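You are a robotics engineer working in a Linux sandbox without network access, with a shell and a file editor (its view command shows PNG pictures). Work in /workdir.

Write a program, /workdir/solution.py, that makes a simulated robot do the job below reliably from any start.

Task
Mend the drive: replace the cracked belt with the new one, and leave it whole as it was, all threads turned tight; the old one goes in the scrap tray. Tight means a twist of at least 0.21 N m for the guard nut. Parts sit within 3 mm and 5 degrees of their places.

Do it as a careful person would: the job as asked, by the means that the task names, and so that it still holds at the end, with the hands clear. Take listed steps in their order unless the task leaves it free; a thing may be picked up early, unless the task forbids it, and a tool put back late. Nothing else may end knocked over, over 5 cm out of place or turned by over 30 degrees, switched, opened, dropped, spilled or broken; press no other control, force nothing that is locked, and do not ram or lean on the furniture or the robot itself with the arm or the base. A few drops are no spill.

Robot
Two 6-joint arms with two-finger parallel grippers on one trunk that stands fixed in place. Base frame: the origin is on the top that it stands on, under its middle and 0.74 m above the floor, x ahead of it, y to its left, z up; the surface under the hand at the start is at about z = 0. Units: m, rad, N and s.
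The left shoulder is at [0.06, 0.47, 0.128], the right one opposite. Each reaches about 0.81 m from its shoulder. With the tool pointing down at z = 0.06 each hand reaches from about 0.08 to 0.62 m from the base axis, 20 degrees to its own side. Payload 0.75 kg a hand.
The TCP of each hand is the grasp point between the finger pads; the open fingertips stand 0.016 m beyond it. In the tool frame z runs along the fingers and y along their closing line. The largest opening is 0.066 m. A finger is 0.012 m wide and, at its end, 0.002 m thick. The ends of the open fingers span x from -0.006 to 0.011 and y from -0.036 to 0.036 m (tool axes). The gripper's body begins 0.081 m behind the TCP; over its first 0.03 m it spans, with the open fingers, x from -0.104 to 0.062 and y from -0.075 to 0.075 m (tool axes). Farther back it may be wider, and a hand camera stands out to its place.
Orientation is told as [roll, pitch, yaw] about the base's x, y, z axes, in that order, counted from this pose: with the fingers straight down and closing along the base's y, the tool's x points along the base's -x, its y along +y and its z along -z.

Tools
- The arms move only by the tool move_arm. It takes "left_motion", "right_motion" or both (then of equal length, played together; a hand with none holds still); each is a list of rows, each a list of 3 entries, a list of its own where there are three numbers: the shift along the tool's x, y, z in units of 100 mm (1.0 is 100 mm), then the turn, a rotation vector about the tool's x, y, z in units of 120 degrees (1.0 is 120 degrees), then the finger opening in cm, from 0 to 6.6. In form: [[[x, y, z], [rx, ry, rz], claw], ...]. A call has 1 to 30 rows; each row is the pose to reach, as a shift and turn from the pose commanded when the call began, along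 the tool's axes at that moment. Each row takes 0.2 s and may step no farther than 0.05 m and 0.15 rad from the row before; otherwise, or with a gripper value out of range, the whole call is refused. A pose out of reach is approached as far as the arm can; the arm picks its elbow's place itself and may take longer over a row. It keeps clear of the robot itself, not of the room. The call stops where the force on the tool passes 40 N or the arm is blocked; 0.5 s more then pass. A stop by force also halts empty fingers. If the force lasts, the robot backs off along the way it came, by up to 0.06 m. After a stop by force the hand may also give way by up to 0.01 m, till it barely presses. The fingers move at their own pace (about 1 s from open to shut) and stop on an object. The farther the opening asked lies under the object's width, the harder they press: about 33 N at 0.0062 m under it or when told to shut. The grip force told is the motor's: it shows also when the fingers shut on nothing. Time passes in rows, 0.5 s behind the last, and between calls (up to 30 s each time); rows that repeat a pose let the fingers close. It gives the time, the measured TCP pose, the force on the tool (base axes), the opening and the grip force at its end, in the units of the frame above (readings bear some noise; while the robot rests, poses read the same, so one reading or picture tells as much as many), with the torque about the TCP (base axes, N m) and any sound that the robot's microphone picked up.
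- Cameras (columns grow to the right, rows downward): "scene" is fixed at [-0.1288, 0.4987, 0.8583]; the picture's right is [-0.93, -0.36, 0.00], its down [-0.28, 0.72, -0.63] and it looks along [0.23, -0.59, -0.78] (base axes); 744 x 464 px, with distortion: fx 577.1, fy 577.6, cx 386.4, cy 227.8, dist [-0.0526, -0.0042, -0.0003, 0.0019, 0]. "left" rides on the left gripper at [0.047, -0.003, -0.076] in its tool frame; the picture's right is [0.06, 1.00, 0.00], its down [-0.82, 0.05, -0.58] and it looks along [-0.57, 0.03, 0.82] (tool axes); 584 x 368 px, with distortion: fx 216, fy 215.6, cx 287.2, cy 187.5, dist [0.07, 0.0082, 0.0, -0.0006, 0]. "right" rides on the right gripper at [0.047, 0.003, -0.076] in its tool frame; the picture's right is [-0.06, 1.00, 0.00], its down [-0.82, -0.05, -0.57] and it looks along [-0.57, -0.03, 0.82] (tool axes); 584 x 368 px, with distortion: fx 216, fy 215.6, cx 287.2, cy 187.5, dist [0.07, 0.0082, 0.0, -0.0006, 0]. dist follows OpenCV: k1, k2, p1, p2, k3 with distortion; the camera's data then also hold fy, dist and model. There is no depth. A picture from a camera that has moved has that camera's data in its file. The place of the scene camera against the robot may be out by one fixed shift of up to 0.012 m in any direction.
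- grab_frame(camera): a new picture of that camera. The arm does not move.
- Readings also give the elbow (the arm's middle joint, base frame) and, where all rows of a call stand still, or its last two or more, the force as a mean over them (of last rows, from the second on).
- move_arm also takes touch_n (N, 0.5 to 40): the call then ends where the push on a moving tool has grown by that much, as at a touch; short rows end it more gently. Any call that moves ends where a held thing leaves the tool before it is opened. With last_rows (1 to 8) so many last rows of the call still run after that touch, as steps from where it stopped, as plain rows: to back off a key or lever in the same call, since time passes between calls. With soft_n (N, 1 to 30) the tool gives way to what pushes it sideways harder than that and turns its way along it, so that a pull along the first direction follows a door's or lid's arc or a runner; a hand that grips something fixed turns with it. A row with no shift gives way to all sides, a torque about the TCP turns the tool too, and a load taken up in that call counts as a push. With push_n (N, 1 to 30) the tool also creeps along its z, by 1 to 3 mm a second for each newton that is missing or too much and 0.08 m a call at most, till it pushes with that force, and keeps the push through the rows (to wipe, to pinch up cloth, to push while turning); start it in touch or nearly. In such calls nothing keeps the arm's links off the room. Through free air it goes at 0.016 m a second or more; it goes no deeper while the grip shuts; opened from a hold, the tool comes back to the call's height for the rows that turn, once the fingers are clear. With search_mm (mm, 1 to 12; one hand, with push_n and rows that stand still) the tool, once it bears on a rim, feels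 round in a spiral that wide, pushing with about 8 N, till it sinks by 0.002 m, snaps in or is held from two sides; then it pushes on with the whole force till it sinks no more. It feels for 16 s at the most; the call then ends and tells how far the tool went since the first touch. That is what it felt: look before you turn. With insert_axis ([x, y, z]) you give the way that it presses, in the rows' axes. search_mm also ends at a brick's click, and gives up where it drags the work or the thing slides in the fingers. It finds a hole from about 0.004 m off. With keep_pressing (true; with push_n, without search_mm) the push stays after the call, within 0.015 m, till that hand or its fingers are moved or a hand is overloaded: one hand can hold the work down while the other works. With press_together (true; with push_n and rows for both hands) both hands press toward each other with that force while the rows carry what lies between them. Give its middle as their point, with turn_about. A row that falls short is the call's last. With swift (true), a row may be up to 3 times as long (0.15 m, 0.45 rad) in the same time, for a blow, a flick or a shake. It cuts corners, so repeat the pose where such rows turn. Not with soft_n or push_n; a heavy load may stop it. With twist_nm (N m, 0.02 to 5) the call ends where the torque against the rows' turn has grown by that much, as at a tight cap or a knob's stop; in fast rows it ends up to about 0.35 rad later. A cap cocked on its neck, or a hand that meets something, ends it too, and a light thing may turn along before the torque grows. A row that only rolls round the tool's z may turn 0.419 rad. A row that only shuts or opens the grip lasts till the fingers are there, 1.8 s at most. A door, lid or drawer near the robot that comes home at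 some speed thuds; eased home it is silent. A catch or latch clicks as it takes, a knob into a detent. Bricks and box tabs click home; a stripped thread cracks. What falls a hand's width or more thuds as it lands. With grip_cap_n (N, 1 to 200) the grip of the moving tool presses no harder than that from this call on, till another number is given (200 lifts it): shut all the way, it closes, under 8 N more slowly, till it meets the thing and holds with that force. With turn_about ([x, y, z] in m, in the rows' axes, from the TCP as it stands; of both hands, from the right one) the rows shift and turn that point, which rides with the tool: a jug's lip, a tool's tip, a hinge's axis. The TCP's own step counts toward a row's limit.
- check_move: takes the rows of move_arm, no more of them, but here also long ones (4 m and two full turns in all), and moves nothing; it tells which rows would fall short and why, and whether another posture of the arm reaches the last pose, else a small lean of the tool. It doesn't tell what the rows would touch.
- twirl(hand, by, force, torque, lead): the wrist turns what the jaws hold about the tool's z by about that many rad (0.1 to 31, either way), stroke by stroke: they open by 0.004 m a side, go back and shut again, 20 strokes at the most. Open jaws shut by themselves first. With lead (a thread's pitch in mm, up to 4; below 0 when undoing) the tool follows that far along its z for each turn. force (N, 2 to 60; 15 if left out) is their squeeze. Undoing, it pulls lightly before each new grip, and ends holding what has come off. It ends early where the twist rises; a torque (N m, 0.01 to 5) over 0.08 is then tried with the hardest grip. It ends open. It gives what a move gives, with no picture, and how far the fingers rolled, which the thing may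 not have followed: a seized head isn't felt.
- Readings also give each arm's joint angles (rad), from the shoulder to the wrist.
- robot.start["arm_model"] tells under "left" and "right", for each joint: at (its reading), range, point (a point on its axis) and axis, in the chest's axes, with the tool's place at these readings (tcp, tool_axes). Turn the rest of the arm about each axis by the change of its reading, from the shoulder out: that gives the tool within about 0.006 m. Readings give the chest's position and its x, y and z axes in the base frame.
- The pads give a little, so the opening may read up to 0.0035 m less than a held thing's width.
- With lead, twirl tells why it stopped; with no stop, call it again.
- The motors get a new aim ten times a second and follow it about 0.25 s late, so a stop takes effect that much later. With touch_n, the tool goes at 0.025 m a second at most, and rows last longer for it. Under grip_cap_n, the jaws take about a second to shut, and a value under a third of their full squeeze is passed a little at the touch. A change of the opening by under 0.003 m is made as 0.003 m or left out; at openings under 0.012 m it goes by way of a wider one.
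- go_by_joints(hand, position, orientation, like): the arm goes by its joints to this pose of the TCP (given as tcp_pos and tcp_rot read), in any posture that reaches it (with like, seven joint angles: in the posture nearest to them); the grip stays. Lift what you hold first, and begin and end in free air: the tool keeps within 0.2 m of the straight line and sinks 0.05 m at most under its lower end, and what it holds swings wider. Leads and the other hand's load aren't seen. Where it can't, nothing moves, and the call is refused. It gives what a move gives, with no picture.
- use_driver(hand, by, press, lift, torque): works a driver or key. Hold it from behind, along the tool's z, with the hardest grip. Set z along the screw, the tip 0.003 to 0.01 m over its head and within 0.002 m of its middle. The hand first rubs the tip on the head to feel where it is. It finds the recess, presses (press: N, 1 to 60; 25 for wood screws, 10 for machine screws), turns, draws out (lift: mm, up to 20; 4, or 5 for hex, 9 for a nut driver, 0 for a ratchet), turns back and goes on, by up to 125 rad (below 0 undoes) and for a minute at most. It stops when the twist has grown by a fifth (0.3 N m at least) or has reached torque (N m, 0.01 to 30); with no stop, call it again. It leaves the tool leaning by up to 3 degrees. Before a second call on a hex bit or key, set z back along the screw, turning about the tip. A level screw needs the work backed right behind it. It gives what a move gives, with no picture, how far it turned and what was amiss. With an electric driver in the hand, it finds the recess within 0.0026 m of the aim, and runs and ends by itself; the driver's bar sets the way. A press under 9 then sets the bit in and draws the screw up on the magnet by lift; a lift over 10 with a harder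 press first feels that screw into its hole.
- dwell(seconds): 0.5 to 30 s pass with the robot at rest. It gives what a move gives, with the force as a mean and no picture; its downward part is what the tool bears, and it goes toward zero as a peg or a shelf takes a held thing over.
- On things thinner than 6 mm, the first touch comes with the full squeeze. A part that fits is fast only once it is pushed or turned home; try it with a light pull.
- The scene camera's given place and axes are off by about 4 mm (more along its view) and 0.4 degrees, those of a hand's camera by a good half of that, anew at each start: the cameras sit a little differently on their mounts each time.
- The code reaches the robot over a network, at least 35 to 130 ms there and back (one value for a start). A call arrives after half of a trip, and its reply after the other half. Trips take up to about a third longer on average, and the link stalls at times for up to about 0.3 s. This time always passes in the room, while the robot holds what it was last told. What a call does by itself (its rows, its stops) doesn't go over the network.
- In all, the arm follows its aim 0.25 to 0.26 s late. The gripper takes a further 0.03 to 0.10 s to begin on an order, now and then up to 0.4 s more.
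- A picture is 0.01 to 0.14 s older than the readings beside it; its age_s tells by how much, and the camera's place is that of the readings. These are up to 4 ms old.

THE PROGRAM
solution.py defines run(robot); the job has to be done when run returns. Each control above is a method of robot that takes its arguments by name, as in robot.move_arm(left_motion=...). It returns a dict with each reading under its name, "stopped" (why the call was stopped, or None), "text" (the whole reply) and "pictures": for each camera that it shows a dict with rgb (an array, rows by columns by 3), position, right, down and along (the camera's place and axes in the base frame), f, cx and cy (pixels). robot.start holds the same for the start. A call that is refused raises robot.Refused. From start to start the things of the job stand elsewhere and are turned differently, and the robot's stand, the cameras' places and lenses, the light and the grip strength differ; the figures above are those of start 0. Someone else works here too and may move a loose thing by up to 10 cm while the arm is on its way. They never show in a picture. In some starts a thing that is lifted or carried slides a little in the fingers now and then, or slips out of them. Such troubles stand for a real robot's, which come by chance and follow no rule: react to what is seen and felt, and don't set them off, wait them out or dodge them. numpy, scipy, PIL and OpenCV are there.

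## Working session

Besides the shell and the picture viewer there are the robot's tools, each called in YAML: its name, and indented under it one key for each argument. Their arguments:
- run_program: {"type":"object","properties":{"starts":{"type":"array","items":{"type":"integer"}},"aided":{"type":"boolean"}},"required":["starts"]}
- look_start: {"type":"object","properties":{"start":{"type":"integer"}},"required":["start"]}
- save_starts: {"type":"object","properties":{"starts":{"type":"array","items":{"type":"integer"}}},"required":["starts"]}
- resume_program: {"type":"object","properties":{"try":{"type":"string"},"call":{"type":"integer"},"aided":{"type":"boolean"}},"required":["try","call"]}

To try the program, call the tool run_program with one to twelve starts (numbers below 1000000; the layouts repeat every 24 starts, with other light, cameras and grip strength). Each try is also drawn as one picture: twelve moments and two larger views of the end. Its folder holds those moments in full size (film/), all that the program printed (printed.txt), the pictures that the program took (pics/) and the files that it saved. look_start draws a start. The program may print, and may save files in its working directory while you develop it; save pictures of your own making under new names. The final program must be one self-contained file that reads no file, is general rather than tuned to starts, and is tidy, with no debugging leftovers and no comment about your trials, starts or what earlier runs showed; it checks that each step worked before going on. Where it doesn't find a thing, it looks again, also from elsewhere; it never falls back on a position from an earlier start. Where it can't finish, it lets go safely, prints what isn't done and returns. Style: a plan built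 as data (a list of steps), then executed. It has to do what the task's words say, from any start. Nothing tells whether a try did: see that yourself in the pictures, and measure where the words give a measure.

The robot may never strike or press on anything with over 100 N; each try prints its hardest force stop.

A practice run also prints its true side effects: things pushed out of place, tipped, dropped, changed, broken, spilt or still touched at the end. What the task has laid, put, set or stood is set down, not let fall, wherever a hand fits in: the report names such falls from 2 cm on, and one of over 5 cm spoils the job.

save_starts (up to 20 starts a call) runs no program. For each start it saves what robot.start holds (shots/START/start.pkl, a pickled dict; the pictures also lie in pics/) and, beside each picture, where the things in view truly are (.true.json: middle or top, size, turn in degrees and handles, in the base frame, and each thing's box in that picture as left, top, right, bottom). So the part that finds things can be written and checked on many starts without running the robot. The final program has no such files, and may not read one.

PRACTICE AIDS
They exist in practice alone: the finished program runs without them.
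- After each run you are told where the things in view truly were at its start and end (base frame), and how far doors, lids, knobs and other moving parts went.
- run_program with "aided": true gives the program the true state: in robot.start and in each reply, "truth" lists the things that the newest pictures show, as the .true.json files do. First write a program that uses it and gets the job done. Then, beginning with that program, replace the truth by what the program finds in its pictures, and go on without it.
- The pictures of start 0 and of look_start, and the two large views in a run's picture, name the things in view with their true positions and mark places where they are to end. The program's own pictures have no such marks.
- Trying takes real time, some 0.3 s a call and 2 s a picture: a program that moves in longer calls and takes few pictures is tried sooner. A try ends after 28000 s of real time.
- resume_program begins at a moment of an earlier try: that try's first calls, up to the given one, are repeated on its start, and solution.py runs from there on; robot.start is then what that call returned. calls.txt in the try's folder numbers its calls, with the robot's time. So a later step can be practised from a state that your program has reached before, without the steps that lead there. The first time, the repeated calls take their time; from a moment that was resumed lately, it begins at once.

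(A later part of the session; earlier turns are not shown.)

View /workdir/pics/m.png

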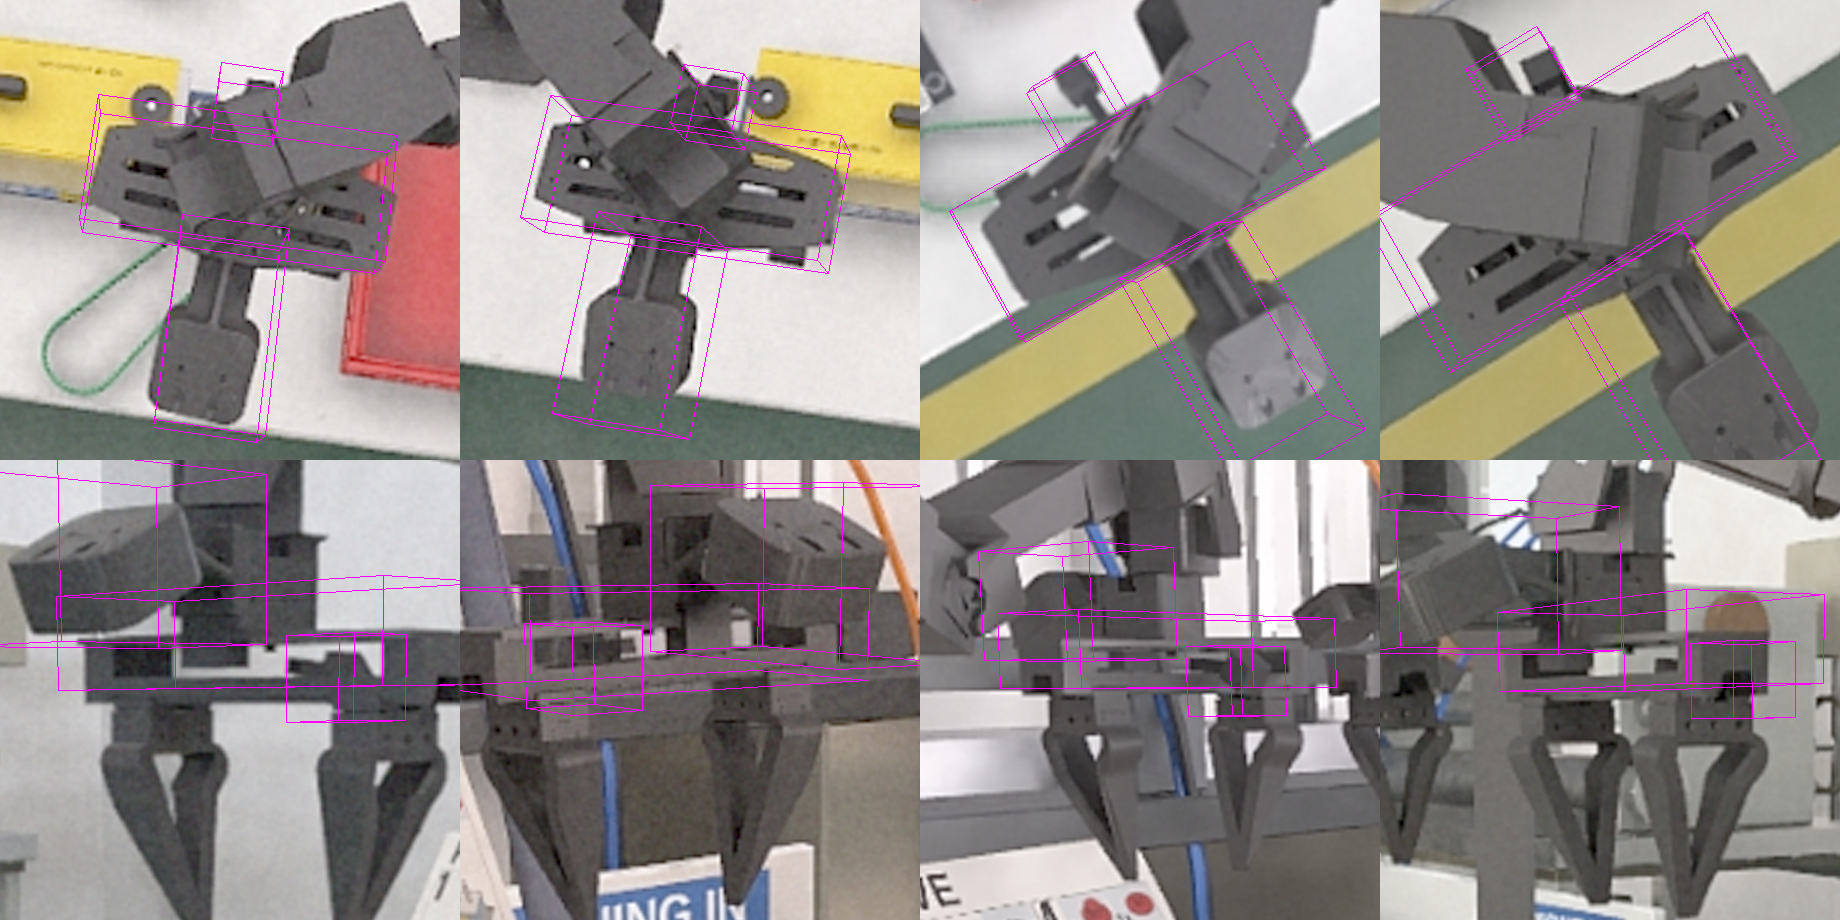

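```bash
cd /workdir && ls -la . src dev && cat src/a_geometry.py src/b_picture.py
```

```text
.:
total 76
drwxr-xr-x  9 agent agent  4096 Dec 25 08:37 .
drwxr-xr-x 22 root  root   4096 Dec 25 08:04 ..
drwxr-xr-x  2 agent agent  4096 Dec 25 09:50 __pycache__
drwxr-xr-x  2 agent agent  4096 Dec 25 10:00 dev
drwxr-xr-x  2 agent agent  4096 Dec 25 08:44 pics
drwxr-xr-x 19 agent agent  4096 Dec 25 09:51 runs
drwxr-xr-x 26 agent agent  4096 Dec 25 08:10 shots
-rw-r--r--  1 agent agent 38966 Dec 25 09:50 solution.py
drwxr-xr-x  2 agent agent  4096 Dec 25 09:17 src
drwxr-xr-x  3 agent agent  4096 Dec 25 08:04 start0

dev:
total 152
drwxr-xr-x 2 agent agent 4096 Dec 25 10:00 .
drwxr-xr-x 9 agent agent 4096 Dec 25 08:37 ..
-rw-r--r-- 1 agent agent  619 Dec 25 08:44 an1.py
-rw-r--r-- 1 agent agent  834 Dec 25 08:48 an2.py
-rw-r--r-- 1 agent agent  896 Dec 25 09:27 an3.py
-rw-r--r-- 1 agent agent 1325 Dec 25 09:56 an4.py
-rw-r--r-- 1 agent agent 2216 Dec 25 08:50 devlib.py
-rw-r--r-- 1 agent agent 8906 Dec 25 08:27 edge0.py
-rw-r--r-- 1 agent agent 3499 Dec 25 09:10 explore.py
-rw-r--r-- 1 agent agent  981 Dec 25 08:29 kin0.py
-rw-r--r-- 1 agent agent 2135 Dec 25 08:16 lib0.py
-rw-r--r-- 1 agent agent  537 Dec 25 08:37 m1.py
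-rw-r--r-- 1 agent agent  945 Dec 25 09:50 m10.py
-rw-r--r-- 1 agent agent 1093 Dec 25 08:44 m2.py
-rw-r--r-- 1 agent agent  681 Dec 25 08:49 m3.py
-rw-r--r-- 1 agent agent 1040 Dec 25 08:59 m4.py
-rw-r--r-- 1 agent agent 2278 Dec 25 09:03 m5.py
-rw-r--r-- 1 agent agent 1501 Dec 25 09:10 m6.py
-rw-r--r-- 1 agent agent 1099 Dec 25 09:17 m7.py
-rw-r--r-- 1 agent agent 1068 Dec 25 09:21 m8.py
-rw-r--r-- 1 agent agent 3681 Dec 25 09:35 m9.py
-rw-r--r-- 1 agent agent 1550 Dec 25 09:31 maps.py
-rwxr-xr-x 1 agent agent  218 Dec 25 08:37 mk.sh
-rwxr-xr-x 1 agent agent 1025 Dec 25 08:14 mont.py
-rw-r--r-- 1 agent agent  770 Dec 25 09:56 plot.py
-rwxr-xr-x 1 agent agent  158 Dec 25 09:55 pp.sh
-rw-r--r-- 1 agent agent 1080 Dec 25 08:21 t1.py
-rw-r--r-- 1 agent agent 1311 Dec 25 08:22 t2.py
-rw-r--r-- 1 agent agent 3749 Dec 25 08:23 t3.py
-rw-r--r-- 1 agent agent 4019 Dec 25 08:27 t4.py
-rw-r--r-- 1 agent agent  724 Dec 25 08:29 t5.py
-rw-r--r-- 1 agent agent 3100 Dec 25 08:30 t6.py
-rw-r--r-- 1 agent agent 1228 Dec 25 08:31 t7.py
-rw-r--r-- 1 agent agent 1043 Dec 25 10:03 t8.py
-rw-r--r-- 1 agent agent 1139 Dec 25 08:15 top.py
-rw-r--r-- 1 agent agent 2670 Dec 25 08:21 vis0.py

src:
total 48
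drwxr-xr-x 2 agent agent  4096 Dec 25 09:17 .
drwxr-xr-x 9 agent agent  4096 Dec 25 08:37 ..
-rw-r--r-- 1 agent agent  2164 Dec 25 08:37 a_geometry.py
-rw-r--r-- 1 agent agent 11904 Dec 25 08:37 b_picture.py
-rw-r--r-- 1 agent agent  5239 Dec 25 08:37 c_belief.py
-rw-r--r-- 1 agent agent 11204 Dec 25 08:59 d_arm.py
-rw-r--r-- 1 agent agent  1795 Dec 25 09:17 e_models.py
"""Replace the cracked belt of the drive and put the drive together again.

The arms read their own pose badly, so the program keeps one Kalman estimate of the arms' reading
errors and of the places of all parts, and corrects it by fitting the parts' outlines to the pictures.
Units are m, rad and N; poses are 4 x 4 matrices.
"""
import cv2
import numpy as np
from scipy import ndimage
from scipy.linalg import block_diag
from scipy.spatial import ConvexHull
from scipy.spatial.transform import Rotation

MM = 0.001
DEG = np.pi / 180


class Trouble(Exception):
    """A step did not work."""


# ---------------------------------------------------------------- geometry

DOWN = np.diag([-1.0, 1.0, -1.0])


def pose(position=(0, 0, 0), rotation=np.eye(3)):
    T = np.eye(4)
    T[:3, :3], T[:3, 3] = rotation, position
    return T


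def rot(vector):
    return cv2.Rodrigues(np.asarray(vector, float))[0]


def flat(x=0.0, y=0.0, z=0.0, yaw=0.0):
    """The pose of a level thing."""
    return pose((x, y, z), rot([0, 0, yaw]))


def grip_at(x=0.0, y=0.0, z=0.0, yaw=0.0):
    """The pose of a tool that points straight down; its camera looks towards yaw."""
    return pose((x, y, z), rot([0, 0, yaw]) @ DOWN)


def inv(T):
    return pose(-T[:3, :3].T @ T[:3, 3], T[:3, :3].T)


def apply(T, points):
    return np.asarray(points) @ T[:3, :3].T + T[:3, 3]


def nudge(six):
    """The pose made of a shift and a rotation vector."""
    return pose(six[:3], rot(six[3:]))


def offset(A, B=np.eye(4)):
    """The shift and rotation vector that lead from pose B to pose A, in the outer axes."""
    return np.r_[A[:3, 3] - B[:3, 3], Rotation.from_matrix(A[:3, :3] @ B[:3, :3].T).as_rotvec()]


def raised(T, height):
    return flat(z=height) @ T


def heading(T):
    return np.arctan2(T[1, 0], T[0, 0])


def tilt(T):
    return np.arccos(min(1.0, abs(T[2, 2])))


def wrap(angle, period=2 * np.pi):
    return (angle + period / 2) % period - period / 2


def length(v):
    return np.linalg.norm(v, axis=-1)


def unit(v):
    return v / np.maximum(length(v), 1e-12)[..., None]


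def ramp(x, low, high):
    return np.clip((x - low) / (high - low), 0, 1)


# ---------------------------------------------------------------- pictures

YELLOW, DARK, LIGHT, RED, GREEN = range(5)


def paints(colour):
    """How much white-balanced colours look like each paint, from 0 to 1."""
    r, g, b = colour[..., 0], colour[..., 1], colour[..., 2]
    top = np.maximum(np.maximum(r, g), b) + 0.02
    spread = top - 0.02 - np.minimum(np.minimum(r, g), b)
    yellow = ramp((np.minimum(r, g) - b) / top, 0.2, 0.42) * ramp(top, 0.33, 0.5)
    red = ramp((r - np.maximum(g, b)) / top, 0.25, 0.45) * ramp(top, 0.1, 0.2)
    green = ramp((g - np.maximum(r, b)) / top, 0.15, 0.33) * ramp(top, 0.1, 0.2)
    blue = ramp((b - r) / top, 0.2, 0.4) * ramp(top, 0.15, 0.3)
    black = ramp(top, 0.58, 0.42) * ramp(spread, 0.4, 0.25) * (1 - red)
    light = ramp((r + g + b) / 3, 0.3, 0.5) * ramp(spread / top, 0.45, 0.25)
    return np.stack([yellow, np.maximum(blue, black), light, red, green], -1)


class Picture:
    """A white-balanced picture with its lens, its camera's pose and the pixels that the fingers hide."""

    def __init__(self, data):
        self.rgb = np.asarray(data["rgb"])
        self.height, self.width = self.rgb.shape[:2]
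        u, _, v = np.linalg.svd(np.transpose([data["right"], data["down"], data["along"]]))
        self.camera = pose(data["position"], u @ v)
        self.lens = np.array([[data["f"], 0, data["cx"]], [0, data.get("fy", data["f"]), data["cy"]], [0, 0, 1]])
        self.distortion = np.array(data.get("dist", [0] * 5), float)
        image = cv2.GaussianBlur(self.rgb.astype(np.float32), (0, 0), 0.6)
        pixels = image.reshape(-1, 3)[::7]
        floor = pixels.min(1)
        self.image = image / np.median(pixels[floor >= np.percentile(floor, 88)], 0)
        self.hidden = np.zeros((self.height, self.width), np.float32)

    def project(self, points, camera=None):
        local = apply(inv(self.camera if camera is None else camera), points)
        depth = np.maximum(local[..., 2], 1e-4)
        x, y = local[..., 0] / depth, local[..., 1] / depth
        r = np.minimum(x * x + y * y, 3.0)
        k1, k2, p1, p2, k3 = self.distortion
        gain = 1 + r * (k1 + r * (k2 + r * k3))
        bent = np.stack([x * gain + 2 * p1 * x * y + p2 * (r + 2 * x * x),
                         y * gain + p1 * (r + 2 * y * y) + 2 * p2 * x * y], -1)
        return bent * self.lens.diagonal()[:2] + self.lens[:2, 2]

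    def rays(self, pixels):
        pixels = np.asarray(pixels, float).reshape(-1, 1, 2)
        xy = cv2.undistortPointsIter(pixels, self.lens, self.distortion, None, None, (3, 20, 1e-7))[:, 0]
        return unit(np.c_[xy, np.ones(len(xy))] @ self.camera[:3, :3].T)

    def on_plane(self, pixels, z):
        rays = self.rays(pixels)
        return self.camera[:3, 3] + rays * (z - self.camera[2, 3]) / rays[:, 2:]

    def sample(self, pixels, image=None, outside=0):
        pixels = pixels.astype(np.float32)
        return cv2.remap(self.image if image is None else image, pixels[..., 0], pixels[..., 1],
                         cv2.INTER_CUBIC if image is None else cv2.INTER_LINEAR, borderValue=outside)

    def shows(self, pixels):
        return self.sample(pixels.reshape(-1, 1, 2), self.hidden, 1).reshape(pixels.shape[:-1]) < 0.01

    def slopes(self, points, normals):
        """Pixels along the normals for each small shift and turn of the points, in the camera's axes."""
        local, origin = apply(inv(self.camera), points), np.eye(4)
        moved = self.project(local + 1e-5 * np.eye(3)[:, None], origin) - self.project(local, origin)
        by_shift = (moved * normals).sum(-1).T / 1e-5
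        return np.c_[by_shift, np.cross(local, by_shift)]

    def find_edges(self, pixels, normals, paint, reach):
        """How far along each normal the paint really ends (sought within reach), and how clearly."""
        reach = np.broadcast_to(reach, len(pixels))[:, None]
        span = np.arange(-np.ceil(reach.max()) - 3, np.ceil(reach.max()) + 3.1, 0.5)
        lines = pixels[:, None] + span[:, None] * normals[:, None]
        colour, row = self.sample(lines), np.arange(len(pixels))
        painted = paints(colour)[row, :, paint]
        inside, outside = painted[:, 2:-10], painted[:, 10:-2]
        shown = self.sample(lines, self.hidden, 1) < 0.5
        contrast = length(colour[:, 7:-5] - colour[:, 5:-7])
        away = np.abs(span[6:-6]) / reach
        score = np.minimum(contrast, 0.3) * inside * (1 - outside) * (1 - 0.4 * away ** 2)
        score += 0.05 * contrast * (inside > 0.5) * (outside < 0.5)
        score *= shown[:, 2:-10] * shown[:, 10:-2] * (away <= 1)
        best = score.argmax(1) + 6
        change = unit(colour[row, best + 4] - colour[row, best - 4])
        steep = np.maximum(((colour[:, 2:] - colour[:, :-2]) * change[:, None]).sum(-1), 0)
        for _ in range(2):
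            near = np.clip(best[:, None] + np.arange(-3, 4), 1, len(span) - 2)
            peak = np.take_along_axis(steep, near - 1, 1)
            best = near[row, peak.argmax(1)]
        peak = np.maximum(peak - 0.5 * peak.max(1, keepdims=True), 0)
        return (peak * span[near]).sum(1) / (peak.sum(1) + 1e-9), ramp(score.max(1), 0.02, 0.08)

    def best_shift(self, pixels, normals, paint, reach):
        """The shift in pixels that lays a whole outline best on the picture."""
        pad = reach + 12
        painted = np.where(self.hidden[..., None] > 0, np.nan, paints(self.image))
        painted = np.pad(painted, ((pad, pad), (pad, pad), (0, 0)), constant_values=np.nan)
        du, dv = np.meshgrid(*[np.arange(-reach, reach + 1, 2)] * 2)
        few = slice(None, None, 1 + len(pixels) // 250)

        def paint_at(distance):
            u, v = ((pixels + distance * normals)[few].round().astype(int) + pad).T
            return painted[v[:, None, None] + dv, u[:, None, None] + du, paint[few, None, None]]

        score = sum(np.nan_to_num(paint_at(-d) - paint_at(d), nan=0.2).mean(0) for d in (3, 7)) / 2
        best = (score - 0.1 * (du ** 2 + dv ** 2) / reach ** 2).argmax()
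        return np.array([du.flat[best], dv.flat[best]])


# ---------------------------------------------------------------- shapes

def box(x, y, z, paint, bevel=0.0, traced=True):
    """A solid between pairs of limits given in mm. Only the outlines of traced solids are measured."""
    signs = np.array([[a, b, c] for a in (-1, 1) for b in (-1, 1) for c in (-1, 1)])
    middle, half = np.mean([x, y, z], 1), np.abs(np.diff([x, y, z])[:, 0]) / 2
    cuts = bevel * (1 - np.eye(3)) if bevel else np.zeros((1, 3))
    return np.vstack([middle + signs * (half - cut) for cut in cuts]) * MM, paint, traced


def disc(x, radius, z, paint, sides=32, traced=True, y=0.0):
    """An upright cylinder given in mm, or a cone where two radii are given."""
    angle = np.arange(sides) * 2 * np.pi / sides
    radii = np.broadcast_to(radius, 2) * (1 + np.pi ** 2 / (3 * sides ** 2))
    rings = [np.c_[x + r * np.cos(angle), y + r * np.sin(angle), np.full(sides, h)] for r, h in zip(radii, z)]
    return np.vstack(rings) * MM, paint, traced


class Shape:
    """A union of painted convex solids, with sample points along their edges."""

    def __init__(self, solids):
        planes, samples, self.first_plane = [], [], []
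        for corners, paint, traced in solids:
            hull, first = ConvexHull(corners), len(planes)
            twin = (np.abs(hull.equations[:, None] - hull.equations).max(-1) < 1e-6).argmax(1)
            distinct, face = np.unique(twin, return_inverse=True)
            self.first_plane.append(first)
            planes.extend(hull.equations[distinct])
            for i, corner in zip(*np.nonzero(traced & (face[:, None] < face[hull.neighbors]))):
                a, b = corners[np.delete(hull.simplices[i], corner)]
                count = max(1, round(length(b - a) / (2 * MM)))
                faces = first + face[[i, hull.neighbors[i, corner]]]
                samples += [np.r_[a + (b - a) * (k + 0.5) / count, (b - a) / count, faces, paint] for k in range(count)]
        planes, samples = np.array(planes), np.reshape(samples, (-1, 9))
        self.normals, self.distances = planes[:, :3], -planes[:, 3]
        self.points, self.steps = samples[:, :3], samples[:, 3:6]
        self.faces, self.edge_paint = samples[:, 6:8].astype(int), samples[:, 8].astype(int)
        self.solid_paint = np.array([solid[1] for solid in solids])
        corners = np.vstack([solid[0] for solid in solids])
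        self.middle = (corners.min(0) + corners.max(0)) / 2
        self.radius = length(corners - self.middle).max()

    def cast(self, origin, rays):
        """How far each ray goes till it meets the shape, and the paint that it meets."""
        distance, paint = np.full(len(rays), np.inf), np.zeros(len(rays), int)
        near = length(np.cross(rays, self.middle - origin)) < self.radius
        if near.any():
            slope = (rays[near] @ self.normals.T).astype(np.float32)
            slope[np.abs(slope) < 1e-9] = 1e-9
            t = (self.distances - self.normals @ origin).astype(np.float32) / slope
            enter = np.maximum.reduceat(np.where(slope < 0, t, -9), self.first_plane, axis=1)
            leave = np.minimum.reduceat(np.where(slope > 0, t, 9), self.first_plane, axis=1)
            enter = np.where((enter < leave) & (enter > 0), enter, np.inf)
            distance[near], paint[near] = enter.min(1), self.solid_paint[enter.argmin(1)]
        return distance, paint

    def silhouette(self, T, picture):
        """The edge samples on the solids' rims: points, pixels, outward normals, paints, lengths in pixels."""
        eye = picture.camera[:3, 3]
        facing = self.normals @ apply(inv(T), eye) > self.distances
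        points = apply(T, self.points)
        rim = facing[self.faces[:, 0]] != facing[self.faces[:, 1]]
        rim &= (points - eye) @ picture.camera[:3, 2] > 0.02
        points, outward = points[rim], self.normals[self.faces[rim]].sum(1)
        pixels = picture.project(points)
        along = (picture.project(points + 0.05 * self.steps[rim] @ T[:3, :3].T) - pixels) / 0.05
        normals = unit(along[:, ::-1] * [1, -1])
        normals[(normals * (picture.project(points + 1e-4 * outward @ T[:3, :3].T) - pixels)).sum(1) < 0] *= -1
        return points, pixels, normals, self.edge_paint[rim], length(along)


def cast(placed, origin, rays):
    """Distance and paint of what the rays meet first among (shape, pose) pairs, else of the table."""
    distance, paint = np.full(len(rays), np.inf), np.full(len(rays), LIGHT)
    for shape, T in placed:
        d, p = shape.cast(apply(inv(T), origin), rays @ T[:3, :3])
        paint, distance = np.where(d < distance, p, paint), np.minimum(d, distance)
    return distance, paint


class Outline:
    """The samples of the wanted shapes' rims that a picture should show against another paint."""

    def __init__(self, picture, placed, wanted):
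        rims = [placed[k][0].silhouette(placed[k][1], picture) for k in wanted]
        self.points, self.pixels, self.normals, self.paint, self.size = (np.concatenate(c) for c in zip(*rims))
        self.owner = np.repeat(wanted, [len(rim[0]) for rim in rims])
        eye = picture.camera[:3, 3]
        if len(self):
            self.keep(picture.shows(self.pixels - 3 * self.normals) & picture.shows(self.pixels + 3 * self.normals))
        if len(self):
            self.keep(cast(placed, eye, unit(self.points - eye))[0] > length(self.points - eye) - 0.6 * MM)
        if len(self):
            beside = np.vstack([self.pixels + k * self.normals for k in (-2, 0.5, 2.5)])
            same = cast(placed, eye, picture.rays(beside))[1].reshape(3, -1) == self.paint
            self.keep(same[0] & ~same[1] & ~same[2])

    def __len__(self):
        return len(self.owner)

    def keep(self, chosen):
        vars(self).update({name: column[chosen] for name, column in vars(self).items()})
```

```bash
cd /workdir && cat src/c_belief.py src/d_arm.py src/e_models.py
```

```text
# ---------------------------------------------------------------- what is known

def spread(side, up, lean, turn):
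    """Standard deviations of a level thing's pose, from mm and degrees."""
    return np.array([side * MM, side * MM, up * MM, lean * DEG, lean * DEG, turn * DEG])


class Belief:
    """One joint Gaussian over small corrections to all poses."""

    def __init__(self):
        self.mean, self.cov = np.zeros(0), np.zeros((0, 0))

    def add(self, sigma):
        self.mean = np.r_[self.mean, np.zeros(len(sigma))]
        self.cov = block_diag(self.cov, np.diag(np.square(sigma)))
        return np.arange(len(self.mean) - len(sigma), len(self.mean))

    def forget(self, slots, sigma, keep=0.0):
        self.mean[slots] *= keep
        self.cov[slots] *= keep
        self.cov[:, slots] *= keep
        self.cov[slots, slots] += (1 - keep ** 2) * np.square(sigma)

    def loosen(self, slots, sigma):
        self.cov[slots, slots] += np.square(sigma)

    def solve(self, slopes, misses, weights):
        """Mean and covariance given weighted linear measurements of the change from the present mean."""
        weighted = slopes.T * weights
        cov = np.linalg.solve(np.eye(len(self.mean)) + self.cov @ weighted @ slopes, self.cov)
        cov = (cov + cov.T) / 2
        return self.mean + cov @ weighted @ misses, cov


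class Body:
    """A rigid thing that rests on the table (no parent), sits on another body or is held by an arm."""

    def __init__(self, belief, name, shape):
        self.belief, self.name, self.shape = belief, name, shape
        self.slots = belief.add(np.zeros(6))
        self.parent = self.seat = None

    def pose(self, mean=None):
        mean = self.belief.mean if mean is None else mean
        T = self.seat @ nudge(mean[self.slots])
        return T if self.parent is None else self.parent.pose(mean) @ T

    def chain(self):
        return list(self.slots) + ([] if self.parent is None else self.parent.chain())

    def put(self, parent, seat, sigma):
        self.parent, self.seat = parent, seat
        self.belief.forget(self.slots, sigma)

    def hand_to(self, parent, sigma):
        """Give the body another parent where it stands."""
        self.put(parent, self.pose() if parent is None else inv(parent.pose()) @ self.pose(), sigma)


def twists(camera, body, mean):
    """How each correction shifts and turns a body in the camera's axes."""
    result = np.zeros((6, len(mean)))
    seen_from = camera.eye(mean)
    back = inv(inv(seen_from) @ body.pose(mean))
    own = camera.chain()
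    for slot in set(own) ^ set(body.chain()):
        other = mean.copy()
        other[slot] += 1e-5
        T = inv(camera.eye(other) if slot in own else seen_from) @ body.pose(other) @ back
        result[:, slot] = np.r_[T[:3, 3], (T - T.T)[[2, 0, 1], [1, 2, 0]] / 2] / 1e-5
    return result


def fit(belief, camera, picture, bodies, wanted, rough=()):
    """Correct the belief till the wanted bodies' outlines lie on the picture's edges.

    The rough bodies are first sought in a wide window. Returns the new mean and covariance, and for each wanted
    body the length of outline in pixels that should show and the share of it that was found in place.
    """
    mean, cov = belief.mean, belief.cov
    picture.camera = camera.eye(mean)
    motion = {bodies.index(body): twists(camera, body, mean) for body in wanted}

    def trace(chosen):
        picture.camera = camera.eye(mean)
        edges = Outline(picture, [(b.shape, b.pose(mean)) for b in bodies], [bodies.index(b) for b in chosen])
        local, slopes = picture.slopes(edges.points, edges.normals), np.zeros((len(edges), len(mean)))
        for k, twist in motion.items():
            slopes[edges.owner == k] = local[edges.owner == k] @ twist
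        return edges, slopes

    if rough:
        edges, slopes = trace(rough)
        if len(edges) > 10:
            shift = picture.best_shift(edges.pixels, edges.normals, edges.paint, 48)
            mean, _ = belief.solve(slopes, edges.normals @ shift, np.full(len(edges), 10 / len(edges)))
    for widest in (16, 12, 8, 5, 3, 2.5):
        edges, slopes = trace(wanted)
        if not len(edges):
            return belief.mean, belief.cov, {body: (0.0, 0.0) for body in wanted}
        reach = np.clip(3 * np.sqrt(((slopes @ belief.cov) * slopes).sum(1)) + 1.5, 2.5, widest)
        found, clear = picture.find_edges(edges.pixels, edges.normals, edges.paint, reach)
        size = np.minimum(edges.size, 5)
        weight = clear * size / 3 / np.maximum(1, np.bincount(edges.owner, size)[edges.owner] / 200) / 0.5 ** 2
        misses, left = found + slopes @ (mean - belief.mean), found
        for tolerance in (0.7, 0.35, 0.25):
            mean, cov = belief.solve(slopes, misses, weight / (1 + (left / (tolerance * np.maximum(reach, 4))) ** 2))
            left = misses - slopes @ (mean - belief.mean)
    picture.camera = camera.eye(mean)
    picture.fitted = edges, left, clear
    in_place = size * (clear > 0.3) * (np.abs(left) < 1.5)
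    owners = {body: edges.owner == bodies.index(body) for body in wanted}
    return mean, cov, {body: (size[m].sum(), in_place[m].sum() / (size[m].sum() + 1e-9)) for body, m in owners.items()}


# ---------------------------------------------------------------- arms

TIP = 16.1 * MM
OPEN = 66 * MM
CAMERA_MOUNT = {"left": nudge([0.04719, -0.0026, -0.07558, -0.49021, -0.46185, 1.45885]),
                "right": nudge([0.04699, 0.00281, -0.07522, -0.46841, -0.49783, 1.57458])}
FINGER_EDGES = np.array([[[8.45, 0, 16.1], [-1.3, 0, 16.1]], [[17.8, 22.07, -30.3], [8.45, 2.07, 16.1]],
                         [[-1.3, 0, 16.1], [-22.0, 5.75, -40.3]]]) * MM
FINGER_SOLIDS = [np.array([[8.4, 0, 16.1], [-1.3, 0, 16.1], [8.4, 2.1, 16.1], [-1.3, 2.1, 16.1],
                           [21.8, 31, -50], [21.8, 6, -50], [-30, 8, -62], [-30, 31, -62]]) * MM,
                 np.array([[x, y, z] for x, z in ((30.6, -52), (-30, -62), (29, -66)) for y in (6, 60)]) * MM]
WOBBLE = np.array([0.4 * MM] * 3 + [0.2 * DEG] * 3)


class Chain:
    """The kinematics of one arm."""
    JOINTS = [0, 1, 3, 4, 5, 6]

    def __init__(self, model, chest):
        self.zero, self.range = np.array(model["at"])[self.JOINTS], np.array(model["range"])[self.JOINTS]
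        self.points = np.array(model["point"])[self.JOINTS] + chest
        self.axes = unit(np.array(model["axis"])[self.JOINTS])
        u, _, v = np.linalg.svd(np.transpose(model["tool_axes"]))
        self.tool = pose(np.array(model["tcp"]) + chest, u @ v)

    def forward(self, joints):
        """The tool's pose, and each joint's point and axis."""
        T, points, axes = np.eye(4), [], []
        for axis, point, angle in zip(self.axes, self.points, joints - self.zero):
            points.append(apply(T, point))
            axes.append(T[:3, :3] @ axis)
            R = rot(axis * angle)
            T = T @ pose(point - R @ point, R)
        return T @ self.tool, np.array(points), np.array(axes)

    def jacobian(self, joints):
        T, points, axes = self.forward(joints)
        return T, np.c_[np.cross(axes, T[:3, 3] - points), axes].T

    def inverse(self, goal, joints):
        """The joint angles for a pose, near the given ones; None where it is out of reach."""
        for _ in range(40):
            T, J = self.jacobian(joints)
            miss = offset(goal, T)
            if np.abs(miss).max() < 1e-5:
                return joints
            step = np.linalg.solve(J.T @ J + 1e-6 * np.eye(6), J.T @ miss)
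            joints = joints + step * min(1, 0.4 / np.abs(step).max())
        return None


class Arm:
    """One arm. All its poses are true ones: the readings corrected by the belief."""

    def __init__(self, robot, belief, side):
        self.robot, self.belief, self.side = robot, belief, side
        self.kinematics = Chain(robot.start["arm_model"][side], np.array(robot.start["chest position"]))
        self.joint_slots, self.shift_slots = belief.add([0.04] * 6), belief.add([6 * MM] * 3)
        self.wobble_slots = belief.add(WOBBLE)
        self.mount = CAMERA_MOUNT[side]
        self.slack = np.zeros(6)
        self.read(robot.start)
        self.claw, self.last_seen = self.gap, self.pose()

    def read(self, reply):
        reading = {key[len(self.side) + 1:]: value for key, value in reply.items() if key.startswith(self.side + "_")}
        T = pose(reading["tcp_pos"], Rotation.from_euler("xyz", reading["tcp_rot"]).as_matrix() @ DOWN)
        rough = np.array(reading["joint angles"])[Chain.JOINTS]
        exact = self.kinematics.inverse(T, rough)
        self.joints = rough if exact is None else exact
        self.gap, self.force = reading["finger_gap"], np.array(reading["wrist_force"])
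        self.torque = np.array(reading["torque"])
        self.stopped, self.text = reply["stopped"], reply["text"]

    def pose(self, mean=None, joints=None):
        mean = self.belief.mean if mean is None else mean
        T = self.kinematics.forward((self.joints if joints is None else joints) + mean[self.joint_slots])[0]
        return pose(mean[self.shift_slots]) @ T @ nudge(mean[self.wobble_slots])

    def eye(self, mean=None):
        return self.pose(mean) @ self.mount

    def chain(self):
        return [*self.joint_slots, *self.shift_slots, *self.wobble_slots]

    def joints_for(self, goal, near=None):
        """The joint readings at which the tool truly stands at goal, or None."""
        mean = self.belief.mean
        goal = pose(-mean[self.shift_slots]) @ goal @ inv(nudge(mean[self.wobble_slots]))
        joints = self.kinematics.inverse(goal, (self.joints if near is None else near) + mean[self.joint_slots])
        return None if joints is None else joints - mean[self.joint_slots]

    def friction(self, joints):
        """How far each joint's aim has to lead before the joint follows."""
        reach = length((self.kinematics.forward(joints)[0][:3, 3] - self.kinematics.points[0])[:2])
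        return np.array([3, 4 + 26 * reach, 9, 2, 5, 3]) * 1e-3

    def follow(self, waypoints, rest=1, lead=True, **options):
        """Move through joint readings, one a row, leading each joint by its friction."""
        aim = self.kinematics.forward(self.joints + self.slack * self.friction(self.joints))[0]
        slack, before, rows = self.slack, self.joints, []
        for joints, ahead in zip(waypoints, waypoints[2:] + waypoints[-1:] * 2):
            if lead:
                slack = np.clip(slack + 2 * (ahead - before) / self.friction(joints), -1, 1)
            step = offset(inv(aim) @ self.kinematics.forward(joints + slack * self.friction(joints))[0])
            rows.append([(step[:3] * 10).tolist(), (step[3:] / (120 * DEG)).tolist(), min(self.claw, OPEN) * 100])
            before = joints
        self.read(self.robot.move_arm(**{self.side + "_motion": rows + rows[-1:] * rest}, **options))
        self.slack = slack

    def line(self, goal, pace):
        """Joint readings along the straight way to goal, with the wrist kept within its range."""
        start, end = self.pose(), self.joints_for(goal)
        if end is None:
            raise Trouble(f"the {self.side} arm does not reach there")
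        roll = (wrap(end[5]) - self.joints[5]) * np.sign(self.kinematics.axes[5, 2])
        roll += (end[0] - self.joints[0]) * np.sign(self.kinematics.axes[0, 2])
        rest = offset(goal, pose(start[:3, 3], rot([0, 0, roll]) @ start[:3, :3]))
        count = int(max(length(rest[:3]) / pace, (abs(roll) + length(rest[3:])) / 0.1)) + 1
        shares = np.arange(1, count + 1) / count
        if count > 2:
            shares = np.cumsum([0.5] + [1] * (count - 1) + [0.5]) / count
        waypoints = [self.joints]
        for share in shares:
            T = pose(start[:3, 3] + share * rest[:3], rot(share * rest[3:]) @ rot([0, 0, share * roll]) @ start[:3, :3])
            waypoints.append(self.joints_for(T, waypoints[-1]))
            if waypoints[-1] is None:
                raise Trouble(f"the way of the {self.side} arm is out of its reach")
        return waypoints[1:]

    def glide(self, goal, claw=None, pace=35 * MM, **options):
        """Go straight to goal; False if the move was stopped."""
        self.claw = self.claw if claw is None else claw
        waypoints = self.line(goal, pace)
        for part in np.array_split(waypoints, 1 + len(waypoints) // 28):
            self.follow(list(part), **options)
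            if self.stopped:
                return False
        return True

    def trim(self, goal, side=0.6 * MM, up=2 * MM, lean=0.9 * DEG):
        """Work off what friction has left of the way to goal."""
        for _ in range(10):
            miss = offset(goal, self.pose())
            if length(miss[:2]) < side and abs(miss[2]) < up and length(miss[3:]) < lean:
                return True
            before, friction = self.joints, self.friction(self.joints)
            step = np.linalg.solve(self.kinematics.jacobian(before)[1], miss * [1, 1, 0.7, 0.5, 0.5, 0.5])
            self.follow([before + step], lead=False)
            self.slack = np.clip(self.slack + (step - self.joints + before) / friction, -1, 1)
        return False

    def set_claw(self, claw, **options):
        self.claw = claw
        self.follow([self.joints], rest=0, **options)

    def roll_room(self):
        """How far the wrist can roll about the tool's z, backward (below 0) and forward."""
        return np.sort((np.array([-2.9, 2.9]) - self.joints[5]) * -np.sign(self.kinematics.axes[5, 2]))

    def roll(self, stages, rate=0.415, **options):
        """Pass through stages of (angle about the tool's z, shift along it, claw), all counted from the start."""
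        rows, before = [], np.zeros(2)
        for *stage, self.claw in stages:
            count = max(1, int(np.ceil(abs(stage[0] - before[0]) / rate)))
            rows += [[[0, 0, shift * 10], [0, 0, angle / (120 * DEG)], self.claw * 100]
                     for angle, shift in np.linspace(before, stage, count + 1)[1:].tolist()]
            before = stage
        self.read(self.robot.move_arm(**{self.side + "_motion": rows}, **options))

    def picture(self):
        picture = Picture(self.robot.grab_frame(camera=self.side)["pictures"][self.side])
        moved = offset(self.pose(), self.last_seen)
        self.belief.forget(self.wobble_slots, WOBBLE, 0.9 * np.exp(-length(moved[:3]) / 0.08 - length(moved[3:])))
        self.last_seen, picture.camera, picture.gap = self.pose(), self.eye(), self.gap
        for sign in (-1, 1):
            for solid in FINGER_SOLIDS:
                corners = (solid + [0, self.gap / 2, 0]) * [1, sign, 1]
                pixels = picture.project(np.linspace(corners[:, None], corners[None], 8).reshape(-1, 3), self.mount)
                cv2.fillConvexPoly(picture.hidden, cv2.convexHull(pixels.round().astype(np.int32)), 1)
        picture.hidden = cv2.dilate(picture.hidden, np.ones((5, 5)))
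        return picture

    def find_mount(self, pictures):
        """Fit the camera's place on the hand to the fingers' edges; returns the share of them that fits."""
        belief, mean = Belief(), np.zeros(6)
        belief.add([2 * MM] * 3 + [0.25 * DEG] * 3)
        for reach in (20, 12, 6, 3, 2, 2):
            self.mount, measured = CAMERA_MOUNT[self.side] @ nudge(mean), []
            for picture in pictures:
                picture.camera, hidden, picture.hidden = self.mount, picture.hidden, 0 * picture.hidden
                for sign in (-1, 1):
                    for (a, b), count in zip((FINGER_EDGES + [0, picture.gap / 2, 0]) * [1, sign, 1], (8, 20, 20)):
                        points = np.linspace(a, b, count)[2:-2]
                        pixels = picture.project(points)
                        normals = unit(picture.project(points + 1e-3 * (b - a)) - pixels)[:, ::-1] * [-sign, sign]
                        found, clear = picture.find_edges(pixels, normals, np.full(len(points), DARK), reach)
                        measured.append(np.c_[-picture.slopes(points, normals), found, clear])
                picture.hidden = hidden
            slopes, found, clear = (np.vstack(measured)[:, columns] for columns in (slice(6), 6, 7))
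            mean, _ = belief.solve(slopes, found + slopes @ mean, clear / (1 + (3 * found / reach) ** 2) / 0.3 ** 2)
        self.mount = CAMERA_MOUNT[self.side] @ nudge(mean)
        return np.mean((clear > 0.5) & (np.abs(found) < 0.6))


# ---------------------------------------------------------------- the parts

STUD_X = 112
PULLEYS = {"large": (-52, 32), "small": (60, 22)}
BELT_LEAN = np.arcsin(10 / 112)


def drive_shape():
    solids = [box((-160, 160), (-50, 50), (0, 4), DARK), box((-135, 135), (-46, 46), (4, 46), DARK),
              box((-137, 137), (-52, 52), (46, 50), LIGHT)]
    for x in (-STUD_X, STUD_X):
        solids += [disc(x, 7, (50, 105), LIGHT, 6, False), disc(x, 4, (105, 122), LIGHT, 8, False)]
    for x, radius in PULLEYS.values():
        solids += [disc(x, radius, (52, 56), LIGHT, 16, False), disc(x, radius - 6, (56, 73), LIGHT, 16, False)]
    return Shape(solids)


def flange_shape(radius):
    return Shape([disc(0, radius, (0, 3), RED), disc(0, 11.8, (3, 18), RED, 16)])


def belt_shape(paint):
    """The belt as a ring of short pieces round the pulleys' places."""
    (x0, r0), (x1, r1) = PULLEYS.values()
    side = np.pi / 2 - BELT_LEAN
    corners = [(x0, r0 - 2, a) for a in np.linspace(side, 2 * np.pi - side, 13)]
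    corners += [(x1, r1 - 2, a) for a in np.linspace(-side, side, 9)]
    posts = [np.array([[x + r * np.cos(a), r * np.sin(a), z] for r in (outer - 3, outer) for z in (0, 15)]) * MM
             for x, outer, a in corners]
    return Shape([(np.vstack([a, b]), paint, True) for a, b in zip(posts, posts[1:] + posts[:1])])


DRIVE = drive_shape()
GUARD = Shape([box((-128, 128), (-39, 39), (15, 18), YELLOW), box((-128, 128), (-41, -38), (0, 18), YELLOW, 1.2),
               box((-128, 128), (38, 41), (0, 18), YELLOW, 1.2), box((-25, 25), (-7, 7), (18, 40), DARK, 3)])
NUT = Shape([disc(0, 14.5, (6, 18), DARK), disc(0, 9, (0, 6), DARK, 16)])
LARGE_FLANGE, SMALL_FLANGE = flange_shape(32), flange_shape(22)
OLD_BELT, NEW_BELT = belt_shape(DARK), belt_shape(GREEN)
```

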